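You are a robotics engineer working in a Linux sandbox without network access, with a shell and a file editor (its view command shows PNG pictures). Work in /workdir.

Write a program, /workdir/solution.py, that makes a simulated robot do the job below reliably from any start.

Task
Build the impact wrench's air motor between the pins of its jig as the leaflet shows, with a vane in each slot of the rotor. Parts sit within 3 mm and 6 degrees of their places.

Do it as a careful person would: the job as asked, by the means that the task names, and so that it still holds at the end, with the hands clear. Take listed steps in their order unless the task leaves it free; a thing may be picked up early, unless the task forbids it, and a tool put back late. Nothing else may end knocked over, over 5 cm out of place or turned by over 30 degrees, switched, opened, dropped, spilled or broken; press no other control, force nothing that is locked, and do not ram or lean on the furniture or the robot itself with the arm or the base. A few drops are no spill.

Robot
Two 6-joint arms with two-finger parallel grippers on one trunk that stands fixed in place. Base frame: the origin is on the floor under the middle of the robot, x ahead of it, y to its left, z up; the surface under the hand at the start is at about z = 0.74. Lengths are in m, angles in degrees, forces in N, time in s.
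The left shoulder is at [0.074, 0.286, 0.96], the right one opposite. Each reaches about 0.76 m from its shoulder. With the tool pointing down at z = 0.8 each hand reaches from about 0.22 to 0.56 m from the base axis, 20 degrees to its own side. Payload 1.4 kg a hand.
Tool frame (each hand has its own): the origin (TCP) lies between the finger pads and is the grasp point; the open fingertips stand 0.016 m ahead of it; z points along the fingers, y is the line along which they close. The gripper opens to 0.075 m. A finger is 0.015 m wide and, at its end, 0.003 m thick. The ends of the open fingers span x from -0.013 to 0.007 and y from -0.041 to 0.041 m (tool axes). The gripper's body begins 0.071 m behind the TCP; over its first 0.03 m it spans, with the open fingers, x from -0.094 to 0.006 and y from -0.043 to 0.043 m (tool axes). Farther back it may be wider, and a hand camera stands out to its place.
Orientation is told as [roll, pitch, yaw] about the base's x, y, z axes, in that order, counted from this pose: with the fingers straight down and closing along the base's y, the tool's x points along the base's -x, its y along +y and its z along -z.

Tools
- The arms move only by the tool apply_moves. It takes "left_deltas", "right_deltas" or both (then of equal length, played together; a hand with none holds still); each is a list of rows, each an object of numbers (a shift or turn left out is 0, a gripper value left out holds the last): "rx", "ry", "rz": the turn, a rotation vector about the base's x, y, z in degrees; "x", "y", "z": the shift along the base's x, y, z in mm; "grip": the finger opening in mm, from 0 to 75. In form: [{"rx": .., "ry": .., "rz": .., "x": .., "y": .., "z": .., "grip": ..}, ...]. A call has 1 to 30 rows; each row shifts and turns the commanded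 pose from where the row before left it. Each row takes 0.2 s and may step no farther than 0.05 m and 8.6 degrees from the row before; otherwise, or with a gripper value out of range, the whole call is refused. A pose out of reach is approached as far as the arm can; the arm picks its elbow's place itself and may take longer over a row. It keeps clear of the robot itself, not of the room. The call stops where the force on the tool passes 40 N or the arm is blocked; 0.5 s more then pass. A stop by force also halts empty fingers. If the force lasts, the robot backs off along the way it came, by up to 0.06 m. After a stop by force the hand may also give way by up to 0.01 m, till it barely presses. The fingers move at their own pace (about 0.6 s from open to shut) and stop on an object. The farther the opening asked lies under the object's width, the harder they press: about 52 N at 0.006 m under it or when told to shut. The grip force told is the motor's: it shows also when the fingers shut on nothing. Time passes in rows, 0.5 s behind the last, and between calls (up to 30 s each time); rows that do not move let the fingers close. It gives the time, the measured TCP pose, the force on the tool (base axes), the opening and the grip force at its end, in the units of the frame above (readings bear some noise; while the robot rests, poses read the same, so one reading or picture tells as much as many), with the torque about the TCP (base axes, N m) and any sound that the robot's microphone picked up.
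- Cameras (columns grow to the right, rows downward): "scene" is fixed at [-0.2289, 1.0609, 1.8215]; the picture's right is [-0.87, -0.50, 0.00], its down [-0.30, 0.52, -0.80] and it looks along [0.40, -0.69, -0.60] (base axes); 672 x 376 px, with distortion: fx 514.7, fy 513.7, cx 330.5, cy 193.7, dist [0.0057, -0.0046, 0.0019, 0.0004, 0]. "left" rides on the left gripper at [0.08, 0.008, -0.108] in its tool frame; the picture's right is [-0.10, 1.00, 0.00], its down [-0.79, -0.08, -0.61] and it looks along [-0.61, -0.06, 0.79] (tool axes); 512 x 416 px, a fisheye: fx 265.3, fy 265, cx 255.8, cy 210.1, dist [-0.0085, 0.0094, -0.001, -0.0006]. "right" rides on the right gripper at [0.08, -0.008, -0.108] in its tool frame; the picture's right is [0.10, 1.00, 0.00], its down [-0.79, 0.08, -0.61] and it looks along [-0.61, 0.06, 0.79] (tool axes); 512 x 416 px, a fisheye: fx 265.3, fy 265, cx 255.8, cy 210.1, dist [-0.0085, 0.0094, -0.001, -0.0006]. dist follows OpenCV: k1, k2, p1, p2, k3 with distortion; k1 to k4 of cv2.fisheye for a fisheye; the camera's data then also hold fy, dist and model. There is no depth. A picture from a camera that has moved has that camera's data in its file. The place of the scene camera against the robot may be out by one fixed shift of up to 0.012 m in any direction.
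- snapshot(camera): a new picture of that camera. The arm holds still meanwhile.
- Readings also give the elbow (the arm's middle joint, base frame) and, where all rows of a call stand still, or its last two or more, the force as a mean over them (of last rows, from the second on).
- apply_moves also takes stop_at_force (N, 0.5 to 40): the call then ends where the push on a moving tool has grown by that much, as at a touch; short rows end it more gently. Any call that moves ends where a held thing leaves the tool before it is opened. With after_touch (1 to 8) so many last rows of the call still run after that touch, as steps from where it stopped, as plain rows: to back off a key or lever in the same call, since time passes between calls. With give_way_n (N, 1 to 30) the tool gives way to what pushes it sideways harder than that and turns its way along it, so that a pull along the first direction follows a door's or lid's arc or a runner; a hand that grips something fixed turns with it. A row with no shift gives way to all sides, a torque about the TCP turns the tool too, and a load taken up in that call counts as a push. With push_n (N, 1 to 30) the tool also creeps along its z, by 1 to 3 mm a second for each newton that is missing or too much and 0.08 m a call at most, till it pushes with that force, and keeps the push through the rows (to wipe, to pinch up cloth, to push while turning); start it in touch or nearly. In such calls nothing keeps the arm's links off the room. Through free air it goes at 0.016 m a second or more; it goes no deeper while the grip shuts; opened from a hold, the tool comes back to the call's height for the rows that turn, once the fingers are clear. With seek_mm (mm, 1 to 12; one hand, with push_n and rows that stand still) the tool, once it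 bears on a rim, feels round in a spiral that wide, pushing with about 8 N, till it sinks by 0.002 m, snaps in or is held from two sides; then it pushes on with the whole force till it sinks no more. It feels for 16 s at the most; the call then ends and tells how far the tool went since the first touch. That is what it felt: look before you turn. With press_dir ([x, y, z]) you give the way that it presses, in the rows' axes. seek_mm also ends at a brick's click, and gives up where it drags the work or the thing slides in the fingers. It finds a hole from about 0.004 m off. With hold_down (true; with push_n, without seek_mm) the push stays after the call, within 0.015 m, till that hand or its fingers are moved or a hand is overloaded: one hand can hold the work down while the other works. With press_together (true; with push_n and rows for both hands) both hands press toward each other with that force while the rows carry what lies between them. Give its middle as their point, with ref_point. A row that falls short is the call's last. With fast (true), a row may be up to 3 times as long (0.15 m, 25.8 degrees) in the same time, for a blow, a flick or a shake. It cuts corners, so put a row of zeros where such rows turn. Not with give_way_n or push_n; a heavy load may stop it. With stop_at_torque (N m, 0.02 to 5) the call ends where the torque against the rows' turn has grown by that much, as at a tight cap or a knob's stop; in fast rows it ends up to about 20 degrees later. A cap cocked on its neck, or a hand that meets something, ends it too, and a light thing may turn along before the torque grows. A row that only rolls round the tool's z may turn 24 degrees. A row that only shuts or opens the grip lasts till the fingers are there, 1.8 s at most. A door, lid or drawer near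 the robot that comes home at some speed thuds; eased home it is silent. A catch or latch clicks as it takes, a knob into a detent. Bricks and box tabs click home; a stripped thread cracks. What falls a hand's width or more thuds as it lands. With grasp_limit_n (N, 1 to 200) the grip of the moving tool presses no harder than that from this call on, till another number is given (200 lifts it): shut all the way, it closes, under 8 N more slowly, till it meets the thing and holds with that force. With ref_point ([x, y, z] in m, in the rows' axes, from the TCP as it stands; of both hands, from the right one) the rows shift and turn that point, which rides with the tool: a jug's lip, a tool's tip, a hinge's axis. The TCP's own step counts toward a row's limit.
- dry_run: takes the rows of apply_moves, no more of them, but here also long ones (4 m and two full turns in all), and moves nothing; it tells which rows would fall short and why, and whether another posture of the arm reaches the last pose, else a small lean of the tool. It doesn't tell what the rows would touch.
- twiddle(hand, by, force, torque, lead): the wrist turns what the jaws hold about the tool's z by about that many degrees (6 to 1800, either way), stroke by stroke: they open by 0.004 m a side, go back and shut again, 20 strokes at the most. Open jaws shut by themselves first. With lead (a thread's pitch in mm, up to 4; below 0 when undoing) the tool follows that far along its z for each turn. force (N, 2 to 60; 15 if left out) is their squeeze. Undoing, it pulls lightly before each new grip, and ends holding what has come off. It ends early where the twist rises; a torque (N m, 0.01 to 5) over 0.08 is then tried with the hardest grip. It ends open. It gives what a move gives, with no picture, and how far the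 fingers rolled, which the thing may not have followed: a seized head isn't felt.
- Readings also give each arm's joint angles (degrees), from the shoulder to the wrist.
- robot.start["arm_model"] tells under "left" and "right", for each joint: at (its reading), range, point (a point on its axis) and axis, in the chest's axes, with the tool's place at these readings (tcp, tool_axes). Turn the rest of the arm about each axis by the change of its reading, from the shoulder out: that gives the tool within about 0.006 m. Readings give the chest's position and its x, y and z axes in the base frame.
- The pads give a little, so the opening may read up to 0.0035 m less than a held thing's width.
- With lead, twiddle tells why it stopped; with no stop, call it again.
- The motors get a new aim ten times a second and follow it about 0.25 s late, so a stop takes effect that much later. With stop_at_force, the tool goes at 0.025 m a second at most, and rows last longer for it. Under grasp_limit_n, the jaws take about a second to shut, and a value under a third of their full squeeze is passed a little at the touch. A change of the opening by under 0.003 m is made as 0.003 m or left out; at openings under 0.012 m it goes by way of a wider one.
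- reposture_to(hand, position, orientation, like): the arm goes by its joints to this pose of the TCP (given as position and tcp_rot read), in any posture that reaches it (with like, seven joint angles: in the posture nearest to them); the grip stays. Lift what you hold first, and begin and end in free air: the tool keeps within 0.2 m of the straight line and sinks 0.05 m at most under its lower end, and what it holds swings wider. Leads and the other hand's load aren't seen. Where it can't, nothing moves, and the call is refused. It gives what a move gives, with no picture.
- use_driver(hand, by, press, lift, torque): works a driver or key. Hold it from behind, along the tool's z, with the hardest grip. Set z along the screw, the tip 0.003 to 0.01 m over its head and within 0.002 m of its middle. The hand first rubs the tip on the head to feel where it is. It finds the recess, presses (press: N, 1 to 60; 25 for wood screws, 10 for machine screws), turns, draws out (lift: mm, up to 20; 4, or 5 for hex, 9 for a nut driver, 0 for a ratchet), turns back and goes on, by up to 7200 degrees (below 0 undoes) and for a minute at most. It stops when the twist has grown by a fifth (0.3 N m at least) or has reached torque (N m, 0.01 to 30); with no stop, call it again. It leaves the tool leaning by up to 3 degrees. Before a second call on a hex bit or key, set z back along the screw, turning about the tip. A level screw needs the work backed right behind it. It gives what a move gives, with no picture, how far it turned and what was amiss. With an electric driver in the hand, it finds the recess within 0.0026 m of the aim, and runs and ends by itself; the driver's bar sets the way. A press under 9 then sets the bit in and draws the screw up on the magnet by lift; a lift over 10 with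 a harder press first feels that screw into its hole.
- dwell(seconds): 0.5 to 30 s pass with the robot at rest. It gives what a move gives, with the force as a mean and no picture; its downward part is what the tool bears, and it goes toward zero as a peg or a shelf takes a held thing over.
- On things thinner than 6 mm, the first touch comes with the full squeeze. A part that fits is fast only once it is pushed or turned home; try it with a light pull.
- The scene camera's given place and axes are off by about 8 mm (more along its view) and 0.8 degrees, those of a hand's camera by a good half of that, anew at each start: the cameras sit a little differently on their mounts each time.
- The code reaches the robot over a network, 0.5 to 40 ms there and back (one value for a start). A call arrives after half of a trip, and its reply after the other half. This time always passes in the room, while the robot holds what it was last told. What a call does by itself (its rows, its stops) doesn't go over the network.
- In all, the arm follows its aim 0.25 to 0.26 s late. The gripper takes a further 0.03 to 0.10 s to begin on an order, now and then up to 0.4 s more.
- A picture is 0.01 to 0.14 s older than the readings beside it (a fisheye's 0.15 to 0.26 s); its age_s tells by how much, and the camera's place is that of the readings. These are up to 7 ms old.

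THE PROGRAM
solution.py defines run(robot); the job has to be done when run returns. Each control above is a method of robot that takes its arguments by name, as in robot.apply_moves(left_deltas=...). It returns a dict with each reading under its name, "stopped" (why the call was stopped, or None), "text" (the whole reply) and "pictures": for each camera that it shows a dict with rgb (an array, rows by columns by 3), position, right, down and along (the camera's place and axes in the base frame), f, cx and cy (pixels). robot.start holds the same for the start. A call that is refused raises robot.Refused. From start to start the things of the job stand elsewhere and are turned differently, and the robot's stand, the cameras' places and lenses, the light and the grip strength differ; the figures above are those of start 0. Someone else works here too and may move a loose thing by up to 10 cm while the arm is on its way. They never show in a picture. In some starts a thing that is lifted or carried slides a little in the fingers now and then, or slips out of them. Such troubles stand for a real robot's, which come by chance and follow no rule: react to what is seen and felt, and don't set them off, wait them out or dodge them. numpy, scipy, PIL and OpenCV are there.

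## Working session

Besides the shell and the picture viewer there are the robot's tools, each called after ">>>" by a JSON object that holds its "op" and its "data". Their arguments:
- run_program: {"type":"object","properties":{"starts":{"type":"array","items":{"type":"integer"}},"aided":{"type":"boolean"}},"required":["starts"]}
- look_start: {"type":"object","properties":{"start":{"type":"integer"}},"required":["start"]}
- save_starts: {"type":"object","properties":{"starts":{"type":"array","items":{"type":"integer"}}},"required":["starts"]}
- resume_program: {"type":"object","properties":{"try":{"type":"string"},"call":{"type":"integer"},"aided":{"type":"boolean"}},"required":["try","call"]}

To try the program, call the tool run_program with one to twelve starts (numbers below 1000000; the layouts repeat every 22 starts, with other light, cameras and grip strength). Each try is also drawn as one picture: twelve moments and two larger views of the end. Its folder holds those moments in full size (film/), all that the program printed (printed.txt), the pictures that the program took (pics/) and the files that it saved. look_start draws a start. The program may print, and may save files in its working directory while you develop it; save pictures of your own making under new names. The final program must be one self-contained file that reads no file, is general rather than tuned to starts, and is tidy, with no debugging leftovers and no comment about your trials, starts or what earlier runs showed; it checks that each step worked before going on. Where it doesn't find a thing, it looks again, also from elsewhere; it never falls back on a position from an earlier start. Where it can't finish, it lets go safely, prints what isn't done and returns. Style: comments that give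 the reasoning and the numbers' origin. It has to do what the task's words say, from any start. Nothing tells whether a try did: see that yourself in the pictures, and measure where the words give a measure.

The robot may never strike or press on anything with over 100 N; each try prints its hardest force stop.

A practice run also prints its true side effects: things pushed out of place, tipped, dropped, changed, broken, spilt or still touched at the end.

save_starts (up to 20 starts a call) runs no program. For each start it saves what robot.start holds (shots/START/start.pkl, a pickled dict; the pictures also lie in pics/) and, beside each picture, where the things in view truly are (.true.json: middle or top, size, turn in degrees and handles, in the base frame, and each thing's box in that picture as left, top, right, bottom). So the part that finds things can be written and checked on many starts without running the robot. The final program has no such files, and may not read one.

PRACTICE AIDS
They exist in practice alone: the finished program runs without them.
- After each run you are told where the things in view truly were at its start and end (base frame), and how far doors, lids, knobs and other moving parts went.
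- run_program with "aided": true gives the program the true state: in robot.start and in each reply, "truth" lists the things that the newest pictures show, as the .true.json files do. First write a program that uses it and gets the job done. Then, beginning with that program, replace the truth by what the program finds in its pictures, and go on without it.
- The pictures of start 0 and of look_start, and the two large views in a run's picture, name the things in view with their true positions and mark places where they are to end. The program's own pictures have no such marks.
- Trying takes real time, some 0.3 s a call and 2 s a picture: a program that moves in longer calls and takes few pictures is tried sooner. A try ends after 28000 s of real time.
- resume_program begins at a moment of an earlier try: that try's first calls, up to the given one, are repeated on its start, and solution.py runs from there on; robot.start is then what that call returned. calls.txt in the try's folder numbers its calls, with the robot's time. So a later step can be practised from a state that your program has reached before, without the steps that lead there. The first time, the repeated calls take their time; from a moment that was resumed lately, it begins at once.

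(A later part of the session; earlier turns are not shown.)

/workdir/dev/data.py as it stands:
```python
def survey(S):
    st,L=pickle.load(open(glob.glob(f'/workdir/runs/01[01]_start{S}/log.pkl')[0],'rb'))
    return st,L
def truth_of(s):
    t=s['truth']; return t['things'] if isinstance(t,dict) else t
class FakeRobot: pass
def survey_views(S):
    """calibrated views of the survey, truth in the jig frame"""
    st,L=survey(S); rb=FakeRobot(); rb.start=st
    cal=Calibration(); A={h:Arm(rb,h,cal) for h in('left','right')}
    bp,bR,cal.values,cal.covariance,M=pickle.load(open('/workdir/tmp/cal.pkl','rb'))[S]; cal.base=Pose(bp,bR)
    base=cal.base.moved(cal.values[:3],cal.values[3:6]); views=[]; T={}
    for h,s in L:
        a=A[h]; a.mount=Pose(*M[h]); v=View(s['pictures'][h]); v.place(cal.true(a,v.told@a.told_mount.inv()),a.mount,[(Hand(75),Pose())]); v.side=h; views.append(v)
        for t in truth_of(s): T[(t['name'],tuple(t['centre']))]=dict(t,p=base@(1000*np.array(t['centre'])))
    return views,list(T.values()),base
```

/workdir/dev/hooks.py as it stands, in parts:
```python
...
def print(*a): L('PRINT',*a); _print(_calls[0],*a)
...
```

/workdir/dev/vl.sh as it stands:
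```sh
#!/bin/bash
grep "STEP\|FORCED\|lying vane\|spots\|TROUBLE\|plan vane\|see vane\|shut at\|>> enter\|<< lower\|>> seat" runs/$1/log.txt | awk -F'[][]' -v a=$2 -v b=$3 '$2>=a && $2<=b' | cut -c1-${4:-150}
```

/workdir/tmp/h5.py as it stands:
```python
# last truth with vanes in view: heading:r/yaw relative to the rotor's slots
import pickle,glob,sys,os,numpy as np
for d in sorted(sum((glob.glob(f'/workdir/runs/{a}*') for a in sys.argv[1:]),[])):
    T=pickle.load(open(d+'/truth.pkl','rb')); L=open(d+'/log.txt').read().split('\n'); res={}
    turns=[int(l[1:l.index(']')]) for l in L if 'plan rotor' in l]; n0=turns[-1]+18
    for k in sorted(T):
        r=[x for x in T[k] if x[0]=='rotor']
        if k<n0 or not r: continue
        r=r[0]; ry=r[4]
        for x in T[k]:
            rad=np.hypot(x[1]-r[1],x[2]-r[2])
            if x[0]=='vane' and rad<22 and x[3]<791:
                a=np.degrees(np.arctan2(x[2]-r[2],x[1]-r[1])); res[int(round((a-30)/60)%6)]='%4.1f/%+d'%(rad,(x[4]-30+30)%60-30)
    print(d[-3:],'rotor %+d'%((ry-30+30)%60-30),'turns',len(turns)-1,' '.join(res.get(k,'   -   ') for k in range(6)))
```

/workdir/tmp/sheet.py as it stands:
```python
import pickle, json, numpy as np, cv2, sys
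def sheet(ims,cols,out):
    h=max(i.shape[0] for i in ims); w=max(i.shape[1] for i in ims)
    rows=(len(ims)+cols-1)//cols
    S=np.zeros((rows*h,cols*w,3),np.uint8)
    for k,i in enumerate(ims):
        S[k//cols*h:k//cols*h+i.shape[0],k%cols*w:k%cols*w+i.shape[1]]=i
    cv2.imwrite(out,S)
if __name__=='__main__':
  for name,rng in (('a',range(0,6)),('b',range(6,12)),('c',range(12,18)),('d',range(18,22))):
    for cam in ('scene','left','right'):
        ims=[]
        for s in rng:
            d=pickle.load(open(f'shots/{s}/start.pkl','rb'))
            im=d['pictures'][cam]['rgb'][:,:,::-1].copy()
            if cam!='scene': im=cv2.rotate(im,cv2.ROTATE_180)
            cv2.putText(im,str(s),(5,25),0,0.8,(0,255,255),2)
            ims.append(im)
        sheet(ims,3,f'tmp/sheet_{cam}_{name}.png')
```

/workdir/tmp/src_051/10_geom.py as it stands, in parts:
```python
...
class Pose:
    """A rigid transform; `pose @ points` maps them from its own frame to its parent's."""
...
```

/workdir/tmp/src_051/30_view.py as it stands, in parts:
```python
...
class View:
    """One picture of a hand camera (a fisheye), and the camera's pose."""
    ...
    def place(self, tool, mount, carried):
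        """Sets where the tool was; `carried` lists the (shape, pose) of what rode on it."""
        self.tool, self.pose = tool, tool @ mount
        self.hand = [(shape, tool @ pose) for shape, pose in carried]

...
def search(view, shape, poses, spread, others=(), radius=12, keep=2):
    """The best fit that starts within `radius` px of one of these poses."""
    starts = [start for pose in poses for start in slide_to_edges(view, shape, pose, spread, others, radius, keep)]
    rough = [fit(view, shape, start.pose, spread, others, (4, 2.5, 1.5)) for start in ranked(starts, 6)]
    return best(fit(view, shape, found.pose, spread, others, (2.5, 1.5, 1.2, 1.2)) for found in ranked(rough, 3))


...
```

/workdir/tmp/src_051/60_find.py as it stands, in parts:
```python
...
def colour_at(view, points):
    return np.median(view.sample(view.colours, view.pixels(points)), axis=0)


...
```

>>> {"op": "run_program", "data": {"starts": [353,354,356,358,360,362,365,367], "aided": true}}

```text
start 353: the program ran to its end; ended at 1365 s after 847 calls; force stops 0; side effects: none; picture: runs/052_start353/film.png
truly, at the start (base frame, m): black end plate middle [0.428, 0.088, 0.746], turned 80.0 degrees; motor cylinder middle [0.523, 0.197, 0.76], turned 137.0 degrees; slotted rotor middle [0.617, -0.073, 0.776], turned 3.0 degrees; bronze end plate middle [0.435, 0.272, 0.746], turned -178.0 degrees; fibre vane middle [0.436, -0.084, 0.764], turned -79.0 degrees; fibre vane middle [0.48, -0.076, 0.764], turned -79.0 degrees; fibre vane middle [0.443, -0.118, 0.764], turned -79.0 degrees; fibre vane middle [0.487, -0.11, 0.764], turned -79.0 degrees; fibre vane middle [0.449, -0.153, 0.764], turned -79.0 degrees; fibre vane middle [0.493, -0.144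, 0.764], turned -79.0 degrees; chisel grease pot middle [0.396, -0.287, 0.76], turned -90.0 degrees; care kit tray middle [0.231, -0.382, 0.752], turned -90.0 degrees; vane rack middle [0.505, -0.107, 0.749], turned -79.0 degrees; red pot lid middle [0.398, -0.377, 0.745], turned 90.0 degrees; spare motor brush middle [0.471, -0.327, 0.754], turned -90.0 degrees; steel planet gear middle [0.416, 0.404, 0.746], turned -90.0 degrees
truly, at the end (base frame, m): black end plate middle [0.551, 0.055, 0.762], turned 90.0 degrees; motor cylinder middle [0.551, 0.055, 0.788], turned -91.0 degrees; slotted rotor middle [0.551, 0.055, 0.793], turned -91.0 degrees; bronze end plate middle [0.551, 0.055, 0.814], turned 89.0 degrees; care kit tray middle [0.231, -0.382, 0.752], turned -90.0 degrees; small oil bottle middle [0.396, -0.457, 0.783], turned -90.0 degrees; red pot lid middle [0.398, -0.377, 0.745], turned 90.0 degrees; chisel grease pot middle [0.396, -0.287, 0.76], turned -90.0 degrees; spare motor brush middle [0.471, -0.387, 0.754], turned -90.0 degrees; spare motor brush middle [0.471, -0.327, 0.754], turned -90.0 degrees; motor pinion middle [0.596, 0.398, 0.772], turned -90.0 degrees; shaft rack middle [0.596, 0.47, 0.753], turned -90.0 degrees
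31 the black end plate is not where it was; looking again
148 the rotor is not where it was; looking again
188 the rotor is not where it was; looking again
304 the vane has slipped from the fingers; looking again
847 the air motor is built

start 354: the program ran to its end; ended at 884 s after 616 calls; force stops 0; side effects: none; picture: runs/052_start354/film.png
truly, at the start (base frame, m): black end plate middle [0.356, 0.16, 0.746], turned 86.0 degrees; motor cylinder middle [0.493, 0.244, 0.76], turned -131.0 degrees; slotted rotor middle [0.475, -0.111, 0.783], turned -91.0 degrees; bronze end plate middle [0.36, 0.012, 0.746], turned -54.0 degrees; fibre vane middle [0.365, -0.075, 0.764], turned -91.0 degrees; fibre vane middle [0.41, -0.075, 0.764], turned -91.0 degrees; fibre vane middle [0.364, -0.11, 0.764], turned -91.0 degrees; fibre vane middle [0.409, -0.11, 0.764], turned -91.0 degrees; fibre vane middle [0.364, -0.145, 0.764], turned -91.0 degrees; fibre vane middle [0.409, -0.145, 0.764], turned -91.0 degrees; chisel grease pot middle [0.346, -0.287, 0.76], turned -90.0 degrees; spare motor brush middle [0.421, -0.327, 0.754], turned -90.0 degrees; vane rack middle [0.427, -0.11, 0.749], turned -91.0 degrees; red pot lid middle [0.348, -0.378, 0.745], turned 90.0 degrees; spare motor brush middle [0.421, -0.387, 0.754], turned -90.0 degrees; care kit tray middle [0.181, -0.382, 0.752], turned -90.0 degrees
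truly, at the end (base frame, m): black end plate middle [0.501, 0.055, 0.762], turned 89.0 degrees; motor cylinder middle [0.501, 0.055, 0.788], turned -91.0 degrees; slotted rotor middle [0.501, 0.055, 0.793], turned 31.0 degrees; bronze end plate middle [0.501, 0.055, 0.814], turned -91.0 degrees; small oil bottle middle [0.346, -0.457, 0.783], turned -90.0 degrees; red pot lid middle [0.348, -0.378, 0.745], turned 90.0 degrees; care kit tray middle [0.181, -0.382, 0.752], turned -90.0 degrees; chisel grease pot middle [0.346, -0.287, 0.76], turned -90.0 degrees; spare motor brush middle [0.421, -0.387, 0.754], turned -90.0 degrees; spare motor brush middle [0.421, -0.327, 0.754], turned -90.0 degrees; shaft rack middle [0.546, 0.47, 0.753], turned -90.0 degrees; vane rack middle [0.427, -0.108, 0.749], turned -90.0 degrees
252 the vane has slipped from the fingers; looking again
519 the bronze end plate is not where it was; looking again
616 the air motor is built

start 356: the program ran to its end; ended at 856 s after 578 calls; force stops 0; side effects: none; picture: runs/052_start356/film.png
truly, at the start (base frame, m): black end plate middle [0.374, 0.202, 0.746], turned 17.0 degrees; motor cylinder middle [0.401, 0.053, 0.76], turned 63.0 degrees; slotted rotor middle [0.532, -0.167, 0.783], turned -103.0 degrees; bronze end plate middle [0.518, 0.139, 0.746], turned 116.0 degrees; fibre vane middle [0.432, -0.107, 0.764], turned -103.0 degrees; fibre vane middle [0.476, -0.118, 0.764], turned -103.0 degrees; fibre vane middle [0.424, -0.141, 0.764], turned -103.0 degrees; fibre vane middle [0.468, -0.152, 0.764], turned -103.0 degrees; fibre vane middle [0.416, -0.175, 0.764], turned -103.0 degrees; fibre vane middle [0.46, -0.186, 0.764], turned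 -103.0 degrees; chisel grease pot middle [0.346, -0.337, 0.76], turned -90.0 degrees; vane rack middle [0.485, -0.156, 0.749], turned -103.0 degrees; spare motor brush middle [0.421, -0.377, 0.754], turned -90.0 degrees; red pot lid middle [0.348, -0.428, 0.745], turned 90.0 degrees; spare motor brush middle [0.421, -0.437, 0.754], turned -90.0 degrees; care kit tray middle [0.181, -0.432, 0.752], turned -90.0 degrees
truly, at the end (base frame, m): black end plate middle [0.501, 0.005, 0.762], turned -90.0 degrees; motor cylinder middle [0.501, 0.005, 0.788], turned -90.0 degrees; slotted rotor middle [0.501, 0.005, 0.793], turned -150.0 degrees; bronze end plate middle [0.501, 0.005, 0.814], turned 89.0 degrees; chisel grease pot middle [0.346, -0.337, 0.76], turned -90.0 degrees; care kit tray middle [0.181, -0.432, 0.752], turned -90.0 degrees; red pot lid middle [0.348, -0.428, 0.745], turned 90.0 degrees; small oil bottle middle [0.346, -0.507, 0.783], turned -90.0 degrees; steel planet gear middle [0.366, 0.354, 0.746], turned -90.0 degrees; spare motor brush middle [0.421, -0.377, 0.754], turned -90.0 degrees; spare motor brush middle [0.421, -0.437, 0.754], turned -90.0 degrees; small ball bearing middle [0.421, 0.405, 0.744], turned -90.0 degrees; bronze planet gear middle [0.421, 0.453, 0.745], turned -90.0 degrees; knurled nut middle [0.476, 0.44, 0.749], turned 90.0 degrees; knurled nut middle [0.476, 0.5, 0.749], turned 90.0 degrees; black planet carrier middle [0.546, 0.412, 0.773], turned -90.0 degrees
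381 the vane has slipped from the fingers; looking again
578 the air motor is built

start 358: the program ran to its end; ended at 1092 s after 668 calls; force stops 0; side effects: none; picture: runs/052_start358/film.png
truly, at the start (base frame, m): black end plate middle [0.419, 0.079, 0.746], turned 63.0 degrees; motor cylinder middle [0.593, 0.223, 0.76], turned 70.0 degrees; slotted rotor middle [0.546, -0.083, 0.783], turned -87.0 degrees; bronze end plate middle [0.497, 0.2, 0.746], turned 15.0 degrees; fibre vane middle [0.433, -0.054, 0.764], turned -87.0 degrees; fibre vane middle [0.478, -0.052, 0.764], turned -87.0 degrees; fibre vane middle [0.435, -0.089, 0.764], turned -87.0 degrees; fibre vane middle [0.48, -0.086, 0.764], turned -87.0 degrees; fibre vane middle [0.437, -0.124, 0.764], turned -87.0 degrees; fibre vane middle [0.482, -0.121, 0.764], turned -87.0 degrees; small oil bottle middle [0.396, -0.457, 0.783], turned -90.0 degrees; care kit tray middle [0.231, -0.382, 0.752], turned -90.0 degrees; red pot lid middle [0.398, -0.378, 0.745], turned 90.0 degrees; vane rack middle [0.498, -0.086, 0.749], turned -87.0 degrees; chisel grease pot middle [0.396, -0.287, 0.76], turned -90.0 degrees; spare motor brush middle [0.471, -0.387, 0.754], turned -90.0 degrees
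truly, at the end (base frame, m): black end plate middle [0.551, 0.055, 0.762], turned 90.0 degrees; motor cylinder middle [0.551, 0.055, 0.788], turned -91.0 degrees; slotted rotor middle [0.552, 0.055, 0.793], turned -31.0 degrees; bronze end plate middle [0.497, 0.2, 0.746], turned 15.0 degrees; fibre vane middle [0.477, -0.113, 0.763], turned -166.0 degrees; steel planet gear middle [0.416, 0.404, 0.746], turned -90.0 degrees; vane rack middle [0.494, -0.083, 0.749], turned -86.0 degrees; chisel grease pot middle [0.396, -0.287, 0.76], turned -90.0 degrees; small ball bearing middle [0.471, 0.455, 0.744], turned -90.0 degrees; care kit tray middle [0.231, -0.382, 0.752], turned -90.0 degrees; spare motor brush middle [0.471, -0.327, 0.754], turned -90.0 degrees; red pot lid middle [0.398, -0.378, 0.745], turned 90.0 degrees; motor pinion middle [0.596, 0.398, 0.772], turned -90.0 degrees; black planet carrier middle [0.596, 0.462, 0.773], turned -90.0 degrees; shaft rack middle [0.596, 0.47, 0.753], turned -90.0 degrees; output carrier middle [0.596, 0.538, 0.774], turned -90.0 degrees
233 the vane has slipped from the fingers; looking again
519 no hand can bring the vane to its place; looking again
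571 no hand can bring the vane to its place; looking again
625 no hand can bring the vane to its place; looking again
solution.py", line 2142, in run
    job.step()
    ~~~~~~~~^^
  File "solution.py", line 2296, in step
    L('STEP',self.missing()[:1],len(self.missing()),'doubt' if self.in_doubt else ''); _step(self)
                                                                                       ~~~~~^^^^^^
  File "solution.py", line 1894, in step
    self.fit_next_vane()
    ~~~~~~~~~~~~~~~~~~^^
  File "solution.py", line 2326, in ffv
    return _ffv(self)
  File "solution.py", line 2181, in fnv
    if _tries[0]>3: raise KeyboardInterrupt
                    ^^^^^^^^^^^^^^^^^^^^^^^
KeyboardInterrupt

start 360: the program ran to its end; ended at 1271 s after 777 calls; force stops 0; side effects: none; picture: runs/052_start360/film.png
truly, at the start (base frame, m): black end plate middle [0.489, 0.315, 0.746], turned 33.0 degrees; motor cylinder middle [0.365, 0.066, 0.76], turned 154.0 degrees; slotted rotor middle [0.457, -0.091, 0.783], turned -90.0 degrees; bronze end plate middle [0.485, 0.202, 0.746], turned -103.0 degrees; fibre vane middle [0.345, -0.056, 0.764], turned -90.0 degrees; fibre vane middle [0.39, -0.056, 0.764], turned -90.0 degrees; fibre vane middle [0.346, -0.091, 0.764], turned -90.0 degrees; fibre vane middle [0.391, -0.091, 0.764], turned -90.0 degrees; fibre vane middle [0.346, -0.126, 0.764], turned -90.0 degrees; fibre vane middle [0.391, -0.126, 0.764], turned -90.0 degrees; vane rack middle [0.409, -0.091, 0.749], turned -90.0 degrees; chisel grease pot middle [0.346, -0.287, 0.76], turned -90.0 degrees; spare motor brush middle [0.421, -0.327, 0.754], turned -90.0 degrees; steel planet gear middle [0.366, 0.404, 0.746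], turned -90.0 degrees; care kit tray middle [0.181, -0.382, 0.752], turned -90.0 degrees; red pot lid middle [0.348, -0.377, 0.745], turned 90.0 degrees
truly, at the end (base frame, m): black end plate middle [0.501, 0.055, 0.762], turned -90.0 degrees; motor cylinder middle [0.501, 0.055, 0.788], turned -90.0 degrees; slotted rotor middle [0.501, 0.055, 0.793], turned 149.0 degrees; bronze end plate middle [0.501, 0.055, 0.814], turned -91.0 degrees; small oil bottle middle [0.346, -0.457, 0.783], turned -90.0 degrees; red pot lid middle [0.348, -0.377, 0.745], turned 90.0 degrees; care kit tray middle [0.181, -0.382, 0.752], turned -90.0 degrees; steel planet gear middle [0.366, 0.404, 0.746], turned -90.0 degrees; chisel grease pot middle [0.346, -0.287, 0.76], turned -90.0 degrees; steel planet gear middle [0.366, 0.456, 0.746], turned -90.0 degrees; spare motor brush middle [0.421, -0.387, 0.754], turned -90.0 degrees; spare motor brush middle [0.421, -0.327, 0.754], turned -90.0 degrees; small ball bearing middle [0.421, 0.455, 0.744], turned -90.0 degrees; knurled nut middle [0.476, 0.49, 0.749], turned 90.0 degrees; knurled nut middle [0.476, 0.55, 0.749], turned 90.0 degrees; motor pinion middle [0.546, 0.398, 0.772], turned -90.0 degrees
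199 the vane has slipped from the fingers; looking again
464 a vane is not to be found; looking again
574 a vane is not to be found; looking again
777 the air motor is built

start 362: the program ran to its end; ended at 1026 s after 675 calls; force stops 0; side effects: none; picture: runs/052_start362/film.png
truly, at the start (base frame, m): black end plate middle [0.452, 0.106, 0.746], turned -25.0 degrees; motor cylinder middle [0.428, 0.211, 0.76], turned 117.0 degrees; slotted rotor middle [0.524, -0.21, 0.783], turned -100.0 degrees; bronze end plate middle [0.542, 0.159, 0.746], turned -121.0 degrees; fibre vane middle [0.42, -0.157, 0.764], turned -100.0 degrees; fibre vane middle [0.465, -0.164, 0.764], turned -100.0 degrees; fibre vane middle [0.414, -0.191, 0.764], turned -100.0 degrees; fibre vane middle [0.459, -0.199, 0.764], turned -100.0 degrees; fibre vane middle [0.409, -0.226, 0.764], turned -100.0 degrees; fibre vane middle [0.453, -0.233, 0.764], turned -100.0 degrees; chisel grease pot middle [0.346, -0.387, 0.76], turned -90.0 degrees; vane rack middle [0.477, -0.202, 0.749], turned -100.0 degrees; spare motor brush middle [0.421, -0.427, 0.754], turned -90.0 degrees; red pot lid middle [0.348, -0.478, 0.745], turned 90.0 degrees; spare motor brush middle [0.421, -0.487, 0.754], turned -90.0 degrees; care kit tray middle [0.181, -0.482, 0.752], turned -90.0 degrees
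truly, at the end (base frame, m): black end plate middle [0.501, -0.045, 0.762], turned -90.0 degrees; motor cylinder middle [0.501, -0.045, 0.788], turned -90.0 degrees; slotted rotor middle [0.501, -0.045, 0.793], turned -150.0 degrees; bronze end plate middle [0.501, -0.045, 0.814], turned -90.0 degrees; chisel grease pot middle [0.346, -0.387, 0.76], turned -90.0 degrees; care kit tray middle [0.181, -0.482, 0.752], turned -90.0 degrees; red pot lid middle [0.348, -0.478, 0.745], turned 90.0 degrees; small oil bottle middle [0.346, -0.557, 0.783], turned -90.0 degrees; spare motor brush middle [0.421, -0.427, 0.754], turned -90.0 degrees; spare motor brush middle [0.421, -0.487, 0.754], turned -90.0 degrees; black planet carrier middle [0.546, 0.362, 0.773], turned -90.0 degrees; shaft rack middle [0.546, 0.37, 0.753], turned -90.0 degrees; motor pinion middle [0.546, 0.298, 0.772], turned -90.0 degrees; vane rack middle [0.476, -0.202, 0.749], turned -100.0 degrees; gearbox housing middle [0.386, 0.68, 0.778], turned -90.0 degrees
349 the vane has slipped from the fingers; looking again
675 the air motor is built

start 365: the program ran to its end; ended at 966 s after 652 calls; force stops 0; side effects: none; picture: runs/052_start365/film.png
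truly, at the start (base frame, m): black end plate middle [0.51, 0.163, 0.746], turned 101.0 degrees; motor cylinder middle [0.52, 0.072, 0.76], turned -102.0 degrees; slotted rotor middle [0.62, -0.204, 0.783], turned -83.0 degrees; bronze end plate middle [0.651, 0.165, 0.746], turned -69.0 degrees; fibre vane middle [0.506, -0.182, 0.764], turned -83.0 degrees; fibre vane middle [0.551, -0.176, 0.764], turned -83.0 degrees; fibre vane middle [0.51, -0.216, 0.764], turned -83.0 degrees; fibre vane middle [0.555, -0.211, 0.764], turned -83.0 degrees; fibre vane middle [0.514, -0.251, 0.764], turned -83.0 degrees; fibre vane middle [0.559, -0.246, 0.764], turned -83.0 degrees; steel planet gear middle [0.466, 0.408, 0.746], turned -90.0 degrees; steel planet gear middle [0.466, 0.46, 0.746], turned -90.0 degrees; steel planet gear middle [0.466, 0.356, 0.746], turned -90.0 degrees; chisel grease pot middle [0.446, -0.387, 0.76], turned -90.0 degrees; steel planet gear middle [0.466, 0.304, 0.746], turned -90.0 degrees; care kit tray middle [0.281, -0.482, 0.752], turned -90.0 degrees
truly, at the end (base frame, m): black end plate middle [0.601, -0.045, 0.762], turned 90.0 degrees; motor cylinder middle [0.601, -0.045, 0.788], turned -90.0 degrees; slotted rotor middle [0.601, -0.045, 0.793], turned 29.0 degrees; bronze end plate middle [0.601, -0.045, 0.814], turned -90.0 degrees; care kit tray middle [0.281, -0.482, 0.752], turned -90.0 degrees; chisel grease pot middle [0.446, -0.387, 0.76], turned -90.0 degrees; red pot lid middle [0.448, -0.478, 0.745], turned 90.0 degrees; steel planet gear middle [0.466, 0.408, 0.746], turned -90.0 degrees; steel planet gear middle [0.466, 0.356, 0.746], turned -90.0 degrees; steel planet gear middle [0.466, 0.46, 0.746], turned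 -90.0 degrees; small oil bottle middle [0.446, -0.557, 0.783], turned -90.0 degrees; steel planet gear middle [0.466, 0.304, 0.746], turned -90.0 degrees; spare motor brush middle [0.521, -0.427, 0.754], turned -90.0 degrees; bronze planet gear middle [0.521, 0.403, 0.745], turned -90.0 degrees; small ball bearing middle [0.521, 0.355, 0.744], turned -90.0 degrees; spare motor brush middle [0.521, -0.487, 0.754], turned -90.0 degrees
405 the vane has slipped from the fingers; looking again
652 the air motor is built

start 367: the program ran to its end; ended at 973 s after 634 calls; force stops 0; side effects: none; picture: runs/052_start367/film.png
truly, at the start (base frame, m): black end plate middle [0.414, 0.136, 0.746], turned -109.0 degrees; motor cylinder middle [0.537, 0.15, 0.76], turned 120.0 degrees; slotted rotor middle [0.508, -0.125, 0.783], turned -79.0 degrees; bronze end plate middle [0.401, 0.016, 0.746], turned 14.0 degrees; fibre vane middle [0.392, -0.112, 0.764], turned -79.0 degrees; fibre vane middle [0.436, -0.103, 0.764], turned -79.0 degrees; fibre vane middle [0.399, -0.146, 0.764], turned -79.0 degrees; fibre vane middle [0.443, -0.137, 0.764], turned -79.0 degrees; fibre vane middle [0.406, -0.181, 0.764], turned -79.0 degrees; fibre vane middle [0.45, -0.172, 0.764], turned -79.0 degrees; vane rack middle [0.461, -0.134, 0.749], turned -79.0 degrees; chisel grease pot middle [0.346, -0.337, 0.76], turned -90.0 degrees; spare motor brush middle [0.421, -0.377, 0.754], turned -90.0 degrees; care kit tray middle [0.181, -0.432, 0.752], turned -90.0 degrees; red pot lid middle [0.348, -0.427, 0.745], turned 90.0 degrees; steel planet gear middle [0.366, 0.354, 0.746], turned -90.0 degrees
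truly, at the end (base frame, m): black end plate middle [0.501, 0.005, 0.762], turned -90.0 degrees; motor cylinder middle [0.501, 0.005, 0.788], turned -90.0 degrees; slotted rotor middle [0.501, 0.006, 0.793], turned 29.0 degrees; bronze end plate middle [0.501, 0.005, 0.814], turned -90.0 degrees; chisel grease pot middle [0.346, -0.337, 0.76], turned -90.0 degrees; care kit tray middle [0.181, -0.432, 0.752], turned -90.0 degrees; small oil bottle middle [0.346, -0.507, 0.783], turned -90.0 degrees; red pot lid middle [0.348, -0.427, 0.745], turned 90.0 degrees; steel planet gear middle [0.366, 0.406, 0.746], turned -90.0 degrees; steel planet gear middle [0.366, 0.354, 0.746], turned -90.0 degrees; steel planet gear middle [0.366, 0.458, 0.746], turned -90.0 degrees; spare motor brush middle [0.421, -0.377, 0.754], turned -90.0 degrees; steel planet gear middle [0.366, 0.51, 0.746], turned -90.0 degrees; spare motor brush middle [0.421, -0.437, 0.754], turned -90.0 degrees; small ball bearing middle [0.421, 0.405, 0.744], turned -90.0 degrees; bronze planet gear middle [0.421, 0.453, 0.745], turned -90.0 degrees
167 the vane has slipped from the fingers; looking again
634 the air motor is built
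```

```bash
cd /workdir; cp -r src tmp/src_052; python tmp/h5.py 052; dev/vl.sh 052_start358 470 670 | grep -v "see vane True\|shut at" | cut -c1-150; echo; dev/vl.sh 052_start360 420 720 | grep -v "see vane True\|shut at" | cut -c1-150; for s in 353 354 356 362 365 367; do echo == $s; grep "lying vane" runs/052_start$s/log.txt | cut -c1-120; done
```

```text
353 rotor -1 turns 11 15.3/+1 14.0/+0 13.0/+0 12.5/+1 16.0/+2 16.1/+0
354 rotor +1 turns 1 13.9/-2 12.0/+0 12.5/+0 13.0/-1 13.0/-2 12.5/-1
356 rotor +0 turns 3 14.8/+2 13.0/+1 12.5/+0 13.9/+1 13.0/+1 13.0/+2
358 rotor -1 turns 4 13.9/+1 13.0/+0 13.9/+1 13.4/+1 15.0/+0    -   
360 rotor -1 turns 7 14.8/-3 15.0/-1 13.0/-1 12.5/-1 14.0/-1 15.3/-1
362 rotor +0 turns 6 15.3/-1 15.0/-1 13.0/-1 13.0/-1 14.0/-2 14.8/-1
365 rotor -1 turns 6 14.8/+0 14.0/+0 13.0/+0 12.5/+0 14.0/+1 14.8/+1
367 rotor -1 turns 5 14.8/-1 13.0/-1 11.7/-2 13.9/-1 14.0/-1 13.0/+0
[474]   lying vane [468, 471, 474] spot [ -76. -104.    0.] 0.00 [ 0.  0. 20.] head 0 stands
[483]   lying vane [477, 480, 483] spot [ -74. -154.    0.] 0.48 [ -75.6 -169.9   25.3] head -91 edge
[519] plan vane none 0.0s
[519] plan vane none 4.6s
[519] plan vane none 0.3s
[519] STEP ['vane'] 2 doubt
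[562] STEP ['vane'] 2 
[562]   spots [[-78, 398, 0], [-76, -160, 0]] last [ -75.2 -149.9   25.3]
[571]   lying vane [565, 568, 571] spot [ -76. -160.    0.] 0.60 [ -75.  -170.1   23.7] head -91 edge
[571] plan vane none 0.0s
[571] plan vane none 6.1s
[571] plan vane none 0.1s
[571] STEP ['vane'] 2 doubt
[597] STEP ['vane'] 2 
[597]   spots [[-80, 398, 0], [-76, -164, 0]] last [ -74.7 -150.1   23.7]
[606]   lying vane [600, 603, 606] spot [ -76. -164.    0.] 0.61 [ -75.5 -169.1   24.7] head -91 edge
[625] plan vane none 0.0s
[625] plan vane none 10.8s
[625] plan vane none 0.1s
[625] STEP ['vane'] 2 doubt
[668] STEP ['vane'] 2 
[668]   spots [[-78, 400, 0], [-74, -176, 0]] last [ -75.1 -149.1   24.7]

[425]   lying vane [419, 422, 425] spot [-112. -112.    0.] 0.00 [ 0.  0. 20.] head 0 stands
[434]   lying vane [428, 431, 434] spot [-110. -146.    0.] 0.00 [ 0.  0. 20.] head 0 stands
[445]   lying vane [438, 442, 445] spot [-156. -112.    0.] 0.00 [ 0.  0. 20.] head 0 stands
[454]   lying vane [448, 451, 454] spot [-156. -146.    0.] 0.00 [ 0.  0. 20.] head 0 stands
[464]   lying vane [458, 461, 464] spot [-82. 408.   0.] 0.23 [-85.8 405.1   6. ] head -12 stands
[464] STEP ['vane'] 2 doubt
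[496] STEP ['vane'] 2 
[496]   spots [[-82, 398, 0], [-110, -210, 0]] last [-49.6 -92.3 101.2]
[505]   lying vane [499, 502, 505] spot [-110. -210.    0.] 0.81 [-104.6 -221.9    1.5] head -63 flat
[544] plan vane none 0.0s
[544] plan vane right merit 83 pick yaw -63 lean 15 set yaw 87 lean 15 goal [-141.    24.     1.5] y177.1 t90.0 8.0s
[574]   lying vane [568, 571, 574] spot [-140.    44.     1.5] 0.00 [ 0.  0. 20.] head 0 stands
[574] STEP ['vane'] 2 doubt
[606] STEP ['vane'] 2 
[645] STEP ['vane'] 2 
[645]   spots [[-140, 34, 0], [-80, 398, 0]] last [-141.    24.     1.5]
[654]   lying vane [648, 651, 654] spot [-140.   34.    0.] 0.75 [-139.8   45.9    1.5] head -91 flat
[692] plan vane left merit 21 pick yaw -91 lean -30 set yaw -60 lean 60 goal [14.   8.7 53. ] y30.2 t0.0 0.0s
[711] >> enter [-16.3  -3.   40. ] y180.0 t0.0
[720] << lower 6.5
== 353
[562]   lying vane [556, 559, 562] spot [-106. -174.    0.] 0.00 [ 0.  0. 20.] head 0 stands
[571]   lying vane [565, 568, 571] spot [ -56. -200.    0.] 0.65 [ -32.  -225.     1.5] head -78 flat
== 354
[449]   lying vane [443, 446, 449] spot [ -92. -164.    0.] 0.55 [ -89.2 -197.6   26.8] head 166 stands
== 356
[428]   lying vane [422, 425, 428] spot [ -24. -122.    0.] 0.58 [ -27.  -123.2   26.2] head -55 stands
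== 362
[445]   lying vane [439, 442, 445] spot [ -34. -122.    0.] 0.00 [ 0.  0. 20.] head 0 stands
[454]   lying vane [448, 451, 454] spot [-154. -126.    0.] 0.75 [-153.3 -130.1    1.5] head 20 flat
[521]   lying vane [515, 518, 521] spot [-140.    44.     1.5] 0.80 [-139.1   46.     1.5] head 50 flat
== 365
[476]   lying vane [470, 473, 476] spot [ -50. -134.    0.] 0.70 [ -54.8 -133.1   22.6] head 173 stands
== 367
[476]   lying vane [470, 473, 476] spot [ -42. -124.    0.] 0.58 [ -39.  -136.4   19.9] head -81 flat
[551]   lying vane [544, 547, 551] spot [-160.   -26.     1.5] 0.76 [-164.2  -26.     1.5] head 126 flat
```

```bash
cd /workdir && cat > tmp/v15.py <<'E'
exec(open('/workdir/dev/common.py').read())
import re
for run in sorted(glob.glob('runs/05[012]_*')):
  V=pickle.load(open(f'{run}/views.pkl','rb'))
  for l in open(f'{run}/log.txt'):
    m=re.search(r'lying vane \[(.*?)\] spot \[(.*?)\] (\S+) \[(.*?)\]',l)
    if not m: continue
    mid=np.array(m[4].split(),float); ks=[int(x) for x in m[1].split(',')]
    if ks[0]==568 and '360' in run: mid=np.array([-139.8,45.9,1.5])
    elif float(m[3])<.5: continue
    s=''
    for k in ks:
        r=V[k]; v=View(r['pic']); v.place(Pose(*r['tool']),Pose(*r['mount']),[]); c=colour_at(v,mid[None]); s+=' %.2f(%.2f)'%(c[0]+.5*c[1],c[2])
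    print(run[5:],ks[0],m[3],mid.round(),s)
E
python tmp/v15.py; python dev/show.py 052_start360 3 500 568,571,574 - nomarks
```

```text
050_start350 444 0.54 [ 16. -68.   4.]  0.53(-0.14) 0.27(0.31) 0.65(-0.28)
050_start350 524 0.57 [ 16. -64.   3.]  0.60(-0.14) 0.27(0.28) 0.67(-0.30)
050_start350 584 0.74 [ 24. -74.   2.]  0.54(-0.14) 0.61(-0.13) 0.25(0.01)
050_start350 619 0.80 [-110.   83.    1.]  0.63(-0.30) 0.63(-0.28) 0.59(-0.15)
050_start350 737 0.63 [ 12. -57.   2.]  0.51(-0.11) 0.59(-0.11) -0.03(-0.44)
050_start350 806 0.62 [ 12. -57.   2.]  0.54(-0.11) 0.62(-0.23) 0.24(-0.59)
050_start350 877 0.61 [ 11. -57.   2.]  0.54(-0.11) 0.63(-0.22) 0.45(-0.00)
050_start350 949 0.63 [ 12. -57.   2.]  0.55(-0.14) 0.62(-0.18) -0.01(-0.43)
050_start350 1023 0.58 [ 11. -57.   3.]  0.55(-0.12) 0.44(-0.01) 0.65(-0.25)
050_start350 1117 0.62 [ 12. -57.   2.]  0.53(-0.11) 0.33(0.14) 0.63(-0.24)
050_start350 1186 0.62 [ 12. -57.   2.]  0.54(-0.12) 0.36(0.06) 0.64(-0.26)
050_start350 1258 0.61 [ 10. -58.   4.]  0.55(-0.14) 0.64(-0.22) 0.25(-0.42)
051_start352 212 0.62 [-45. -38.   3.]  0.67(-0.37) 0.68(-0.35) 0.72(-0.40)
051_start352 241 0.78 [-130.   89.    2.]  0.60(-0.19) 0.51(-0.01) 0.57(-0.13)
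051_start352 403 0.63 [ -31. -205.    7.]  0.29(-0.20) 0.32(-0.07) 0.32(-0.65)
051_start352 571 0.57 [-121. -164.    8.]  0.26(-1.04) 0.21(-0.92) 0.31(0.01)
051_start355 372 0.75 [ -73. -102.    0.]  0.69(-0.53) 0.64(-0.33) 0.56(-0.23)
051_start355 426 0.73 [ -73. -102.    1.]  0.67(-0.48) 0.65(-0.33) 0.60(-0.23)
051_start355 455 0.76 [-128.   42.    2.]  0.60(-0.20) 0.56(-0.12) 0.54(-0.09)
051_start355 592 0.64 [-136. -152.   21.]  0.63(-0.23) 0.61(-0.16) 0.67(-0.32)
051_start355 627 0.63 [-136. -152.   21.]  0.67(-0.26) 0.61(-0.18) 0.66(-0.30)
051_start355 662 0.64 [-136. -154.   20.]  0.67(-0.25) 0.64(-0.28) 0.66(-0.28)
051_start355 750 0.63 [-138. -153.   25.]  0.66(-0.23) 0.65(-0.27) 0.66(-0.29)
051_start355 779 0.77 [-139.   46.    3.]  0.64(-0.30) 0.62(-0.29) 0.58(-0.16)
051_start355 976 0.80 [-81. -44.   2.]  0.67(-0.31) 0.61(-0.17) 0.64(-0.24)
051_start355 1005 0.73 [-161.   78.    2.]  0.60(-0.21) 0.56(-0.17) 0.53(-0.08)
051_start355 1108 0.78 [-60. -56.   1.]  0.65(-0.25) 0.62(-0.18) 0.67(-0.15)
051_start355 1182 0.64 [-149. -202.    6.]  0.30(-0.18) 0.68(-1.09) 0.22(-0.71)
051_start355 1217 0.63 [-119. -166.   21.]  0.65(-0.24) 0.62(-0.19) 0.66(-0.29)
052_start353 565 0.65 [ -32. -225.    2.]  0.59(-0.19) 0.59(-0.20) 0.56(-0.05)
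052_start354 443 0.55 [ -89. -198.   27.]  0.71(-1.21) 0.66(-0.97) 0.62(-0.39)
052_start356 422 0.58 [ -27. -123.   26.]  0.68(-1.21) 0.70(-1.16) 0.66(-0.61)
052_start358 565 0.60 [ -75. -170.   24.]  0.71(-1.02) 0.66(-0.38) 0.64(-0.32)
052_start358 600 0.61 [ -76. -169.   25.]  0.72(-1.09) 0.68(-0.45) 0.65(-0.37)
052_start360 499 0.81 [-105. -222.    2.]  0.60(-0.28) 0.54(-0.17) 0.51(-0.16)
052_start360 568 0.00 [-140.   46.    2.]  0.56(-0.14) 0.44(-0.04) 0.47(-0.15)
052_start360 648 0.75 [-140.   46.    2.]  0.55(-0.13) 0.43(-0.03) 0.51(-0.19)
052_start362 448 0.75 [-153. -130.    2.]  0.59(-0.11) 0.54(-0.09) 0.48(-0.09)
052_start362 515 0.80 [-139.   46.    2.]  0.66(-0.24) 0.63(-0.25) 0.59(-0.13)
052_start365 470 0.70 [ -55. -133.   23.]  0.69(-1.28) 0.68(-1.20) 0.69(-0.87)
052_start367 470 0.58 [ -39. -136.   20.]  0.60(-0.20) 0.61(-0.17) 0.62(-0.18)
052_start367 544 0.76 [-164.  -26.    2.]  0.58(-0.15) 0.52(-0.09) 0.52(-0.11)
```

View /workdir/tmp/a.png

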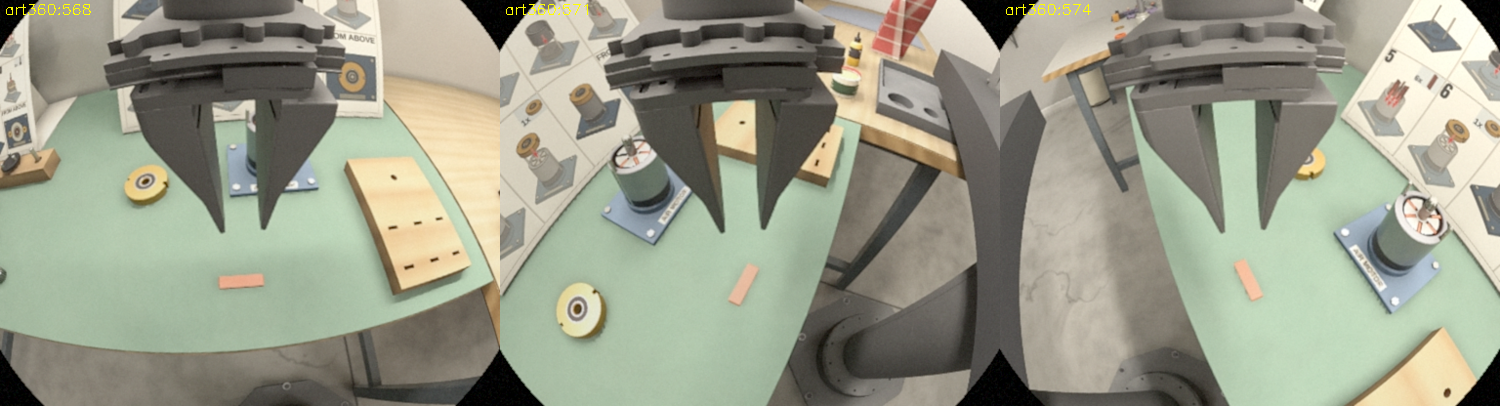

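```bash
cd /workdir && grep "STEP\|plan rotor\|  slot \|plan vane .* merit" runs/052_start353/log.txt | awk -F'[][]' '$2>=230' | cut -c1-120 | awk '{if ($2=="slot") printf "%s:%s ", $3,$4; else print "\n"$0}' | grep -v "^$" | cut -c1-130; cat tmp/h5.py
```

```text
[233] STEP ['rotor'] 8 
[233] plan rotor right merit 64 pick yaw 52 lean 41 set yaw 20 lean 40 goal [ 0.  0. 28.] y-30.0 t0.0 0.7s
[284] STEP ['vane'] 7 
[284] plan vane left merit 108 pick yaw -80 lean 44 set yaw 30 lean 40 goal [ 9.9  5.6 48.6] y30.0 t5.0 0.4s
[284] plan vane left merit 108 pick yaw -80 lean 44 set yaw 30 lean 40 goal [ 9.9  5.5 48.6] y29.9 t5.0 0.5s
[304] STEP ['vane'] 7 doubt
-32:None 28:None 88:None 148:None -152:None -92:None 
[337] STEP ['vane'] 7 
[337] plan vane left merit 108 pick yaw -80 lean 45 set yaw -30 lean 40 goal [ 9.7 -6.1 48.5] y-30.0 t5.0 0.3s
[337] plan vane left merit 108 pick yaw -80 lean 45 set yaw -32 lean 40 goal [ 9.5 -6.5 48.5] y-32.4 t5.0 0.3s
-31:0.4 
[386] STEP ['vane'] 6 
[386] plan vane left merit 85 pick yaw -79 lean 36 set yaw -90 lean 40 goal [-0.1 12.1 52.5] y-90.0 t5.0 0.3s
[386] plan vane left merit 84 pick yaw -79 lean 36 set yaw -91 lean 40 goal [ 0.  12.1 52.5] y-90.6 t5.0 0.2s
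88:0.3 
[429] STEP ['vane'] 5 
[429] plan vane left merit 65 pick yaw -79 lean 41 set yaw -30 lean 40 goal [-10.8   5.8  42.9] y-30.0 t0.0 0.5s
[429] plan vane left merit 66 pick yaw -79 lean 41 set yaw -32 lean 40 goal [-10.6   6.1  42.9] y-31.8 t0.0 0.5s
149:1.8 
[466] STEP ['vane'] 4 
[466] plan vane left merit 65 pick yaw -79 lean 37 set yaw 30 lean 35 goal [-10.1  -6.   43.1] y30.0 t0.0 0.5s
[466] plan vane left merit 65 pick yaw -79 lean 37 set yaw 29 lean 35 goal [-10.2  -5.7  43.1] y28.5 t0.0 0.5s
-151:1.8 
[506] STEP ['vane'] 3 
[506] plan vane left merit 108 pick yaw -79 lean 47 set yaw 30 lean 40 goal [10.5  5.6 48.6] y30.0 t5.0 0.3s
[506] plan vane left merit 108 pick yaw -79 lean 47 set yaw 29 lean 40 goal [10.6  5.4 48.6] y28.8 t5.0 0.3s
30:2.3 
[552] STEP ['vane'] 2 
[571] plan rotor left merit 88 pick yaw -60 lean 25 set yaw 0 lean 25 goal [ 0.1 -0.4 28.1] y30.0 t0.0 0.4s
[588] plan vane right merit 22 pick yaw -78 lean -30 set yaw 60 lean 60 goal [13.8 -8.5 53. ] y149.7 t0.0 0.1s
-30:5.0 
[638] STEP ['bronze end plate'] 1 
[638] plan rotor right merit 83 pick yaw 70 lean 45 set yaw 0 lean 45 goal [ 0.2  0.1 28.2] y-39.5 t0.1 0.4s
[655] plan rotor right merit 85 pick yaw 61 lean 40 set yaw 10 lean 40 goal [-0.  -0.3 28.3] y-90.0 t0.1 0.5s
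[674] STEP ['bronze end plate'] 1 
-91:1.4 -31:3.8 29:2.6 89:2.6 149:1.6 -151:1.5 
[678] STEP ['bronze end plate'] 1 
[678] plan rotor right merit 83 pick yaw 69 lean 45 set yaw -1 lean 45 goal [ 0.1 -0.2 28.1] y-161.2 t0.0 0.4s
[698] plan rotor right merit 85 pick yaw 59 lean 40 set yaw 10 lean 40 goal [-0.3 -0.1 28.3] y150.0 t0.0 0.4s
[717] STEP ['bronze end plate'] 1 
150:1.5 -150:1.7 -90:3.0 30:3.6 90:2.5 -30:4.1 
[724] STEP ['bronze end plate'] 1 
[724] plan rotor right merit 84 pick yaw 70 lean 45 set yaw 0 lean 45 goal [ 0.3 -0.1 28.3] y80.3 t0.1 0.4s
[744] plan rotor right merit 85 pick yaw 60 lean 40 set yaw 10 lean 40 goal [-0.  -0.2 28.3] y30.0 t0.0 0.4s
[766] STEP ['bronze end plate'] 1 
29:3.4 89:2.3 149:1.2 -151:1.5 -91:3.7 -31:4.4 
[773] STEP ['bronze end plate'] 1 
[773] plan rotor right merit 83 pick yaw 69 lean 45 set yaw -1 lean 45 goal [ 0.3 -0.1 28.2] y-40.8 t0.1 0.4s
[793] plan rotor right merit 85 pick yaw 60 lean 40 set yaw 10 lean 40 goal [-0.2 -0.  28.3] y-90.0 t0.0 0.4s
[809] STEP ['bronze end plate'] 1 
-92:3.8 -32:3.5 28:3.1 88:2.2 148:1.0 -152:1.5 
# last truth with vanes in view: heading:r/yaw relative to the rotor's slots
import pickle,glob,sys,os,numpy as np
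for d in sorted(sum((glob.glob(f'/workdir/runs/{a}*') for a in sys.argv[1:]),[])):
    T=pickle.load(open(d+'/truth.pkl','rb')); L=open(d+'/log.txt').read().split('\n'); res={}
    turns=[int(l[1:l.index(']')]) for l in L if 'plan rotor' in l]; n0=turns[-1]+18
    for k in sorted(T):
        r=[x for x in T[k] if x[0]=='rotor']
        if k<n0 or not r: continue
        r=r[0]; ry=r[4]
        for x in T[k]:
            rad=np.hypot(x[1]-r[1],x[2]-r[2])
            if x[0]=='vane' and rad<22 and x[3]<791:
                a=np.degrees(np.arctan2(x[2]-r[2],x[1]-r[1])); res[int(round((a-30)/60)%6)]='%4.1f/%+d'%(rad,(x[4]-30+30)%60-30)
    print(d[-3:],'rotor %+d'%((ry-30+30)%60-30),'turns',len(turns)-1,' '.join(res.get(k,'   -   ') for k in range(6)))
```

```bash
cd /workdir && cat dev/creep.py | cut -c1-220; for r in 046_start349 047_start343 048_start343; do echo == $r; grep -i "CREEP\|PRINT" runs/$r/log.txt | cut -c1-170 | head -40; done
```

```text
MODES=eval(open('/workdir/tmp/modes.txt').read())
def turn_exp(self,angle,per=4,lift=0,pause=0,fast=False,side=(0,0),dither=0,back=0):
    rotor=self.rotor; goals=[rotor.pose.moved(by=EZ*angle)]
    move=self.plan(rotor,shaft_grasps(rotor.pose),goals); self.move=move
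    self.close_on(move); arm=move.arm
    start=arm.goal@rotor.grip; up=np.r_[side,lift]
    if lift or any(side): arm.move(start.moved(up)@rotor.grip.inv(),pace=3)
    steps=np.repeat(np.linspace(0,angle-back,1+int(round(abs(angle)/per))),1+pause)
    poses=[start.moved(up+EZ*dither*(-1)**k,by=EZ*s)@rotor.grip.inv() for k,s in enumerate(steps)]
    if fast:
        rows=[]; arm.play=rows.extend; arm.move(*poses,pace=100,turning=25); del arm.play
        arm.take_readings(self.robot.apply_moves(fast=True,**{arm.side+'_deltas':rows}))
    else: arm.move(*poses,pace=30,turning=8.5)
    if back or lift: arm.move(start.moved(by=EZ*angle)@rotor.grip.inv(),pace=3)
    self.leave(move)
def step(self):
    for mode in MODES:
        for k in range(4):
            turn_exp(self,wrap(30-self.rotor.pose.yaw,60)-60,**mode)
        pass
        print(mode)
    self.bronze.holder=self.jig
Job.step=step
== 046_start349
[448] PRINT {'per': 4} {-90: 3.1, -30: 3.7, 30: 2.7, 90: 2.6, 150: 1.1, -150: 1.3}
[509] PRINT {'per': 1} {90: 2.3, 150: 1.1, -150: 1.5, -90: 3.1, -30: 3.9, 30: 3.7}
[568] PRINT {'per': 7.5} {-90: 3.4, -30: 2.1, 30: 2.8, 90: 1.8, 150: 1.3, -150: 1.3}
[636] PRINT {'per': 4, 'lift': 7} {90: 2.4, 150: 1.0, -150: 1.1, -90: 3.2, -30: 4.2, 30: 2.7}
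[695] PRINT {'per': 15, 'fast': True} {-90: 3.0, -30: 5.5, 30: 4.7, 90: 2.8, 150: 0.9, -150: 0.9}
[772] PRINT {'per': 2, 'dither': 2, 'lift': 3} {90: 2.3, 150: 0.5, -150: 0.9, -90: 2.8, -30: 5.4, 30: 3.1}
[775] PRINT the air motor is built
== 047_start343
[501] PRINT {'per': 7.5}
[552] PRINT {'per': 4}
[606] PRINT {'per': 7.5, 'lift': -6}
[660] PRINT {'per': 7.5, 'lift': 5}
[720] PRINT {'per': 1.5, 'lift': -6}
[777] PRINT {'per': 7.5}
[780] PRINT the air motor is built
== 048_start343
[515] PRINT {'per': 7.5, 'back': 3}
[586] PRINT {'per': 1.5}
[659] PRINT {'per': 7.5}
[741] PRINT {'per': 1.5, 'lift': -6}
[823] PRINT {'per': 0.6}
[826] PRINT the air motor is built
```

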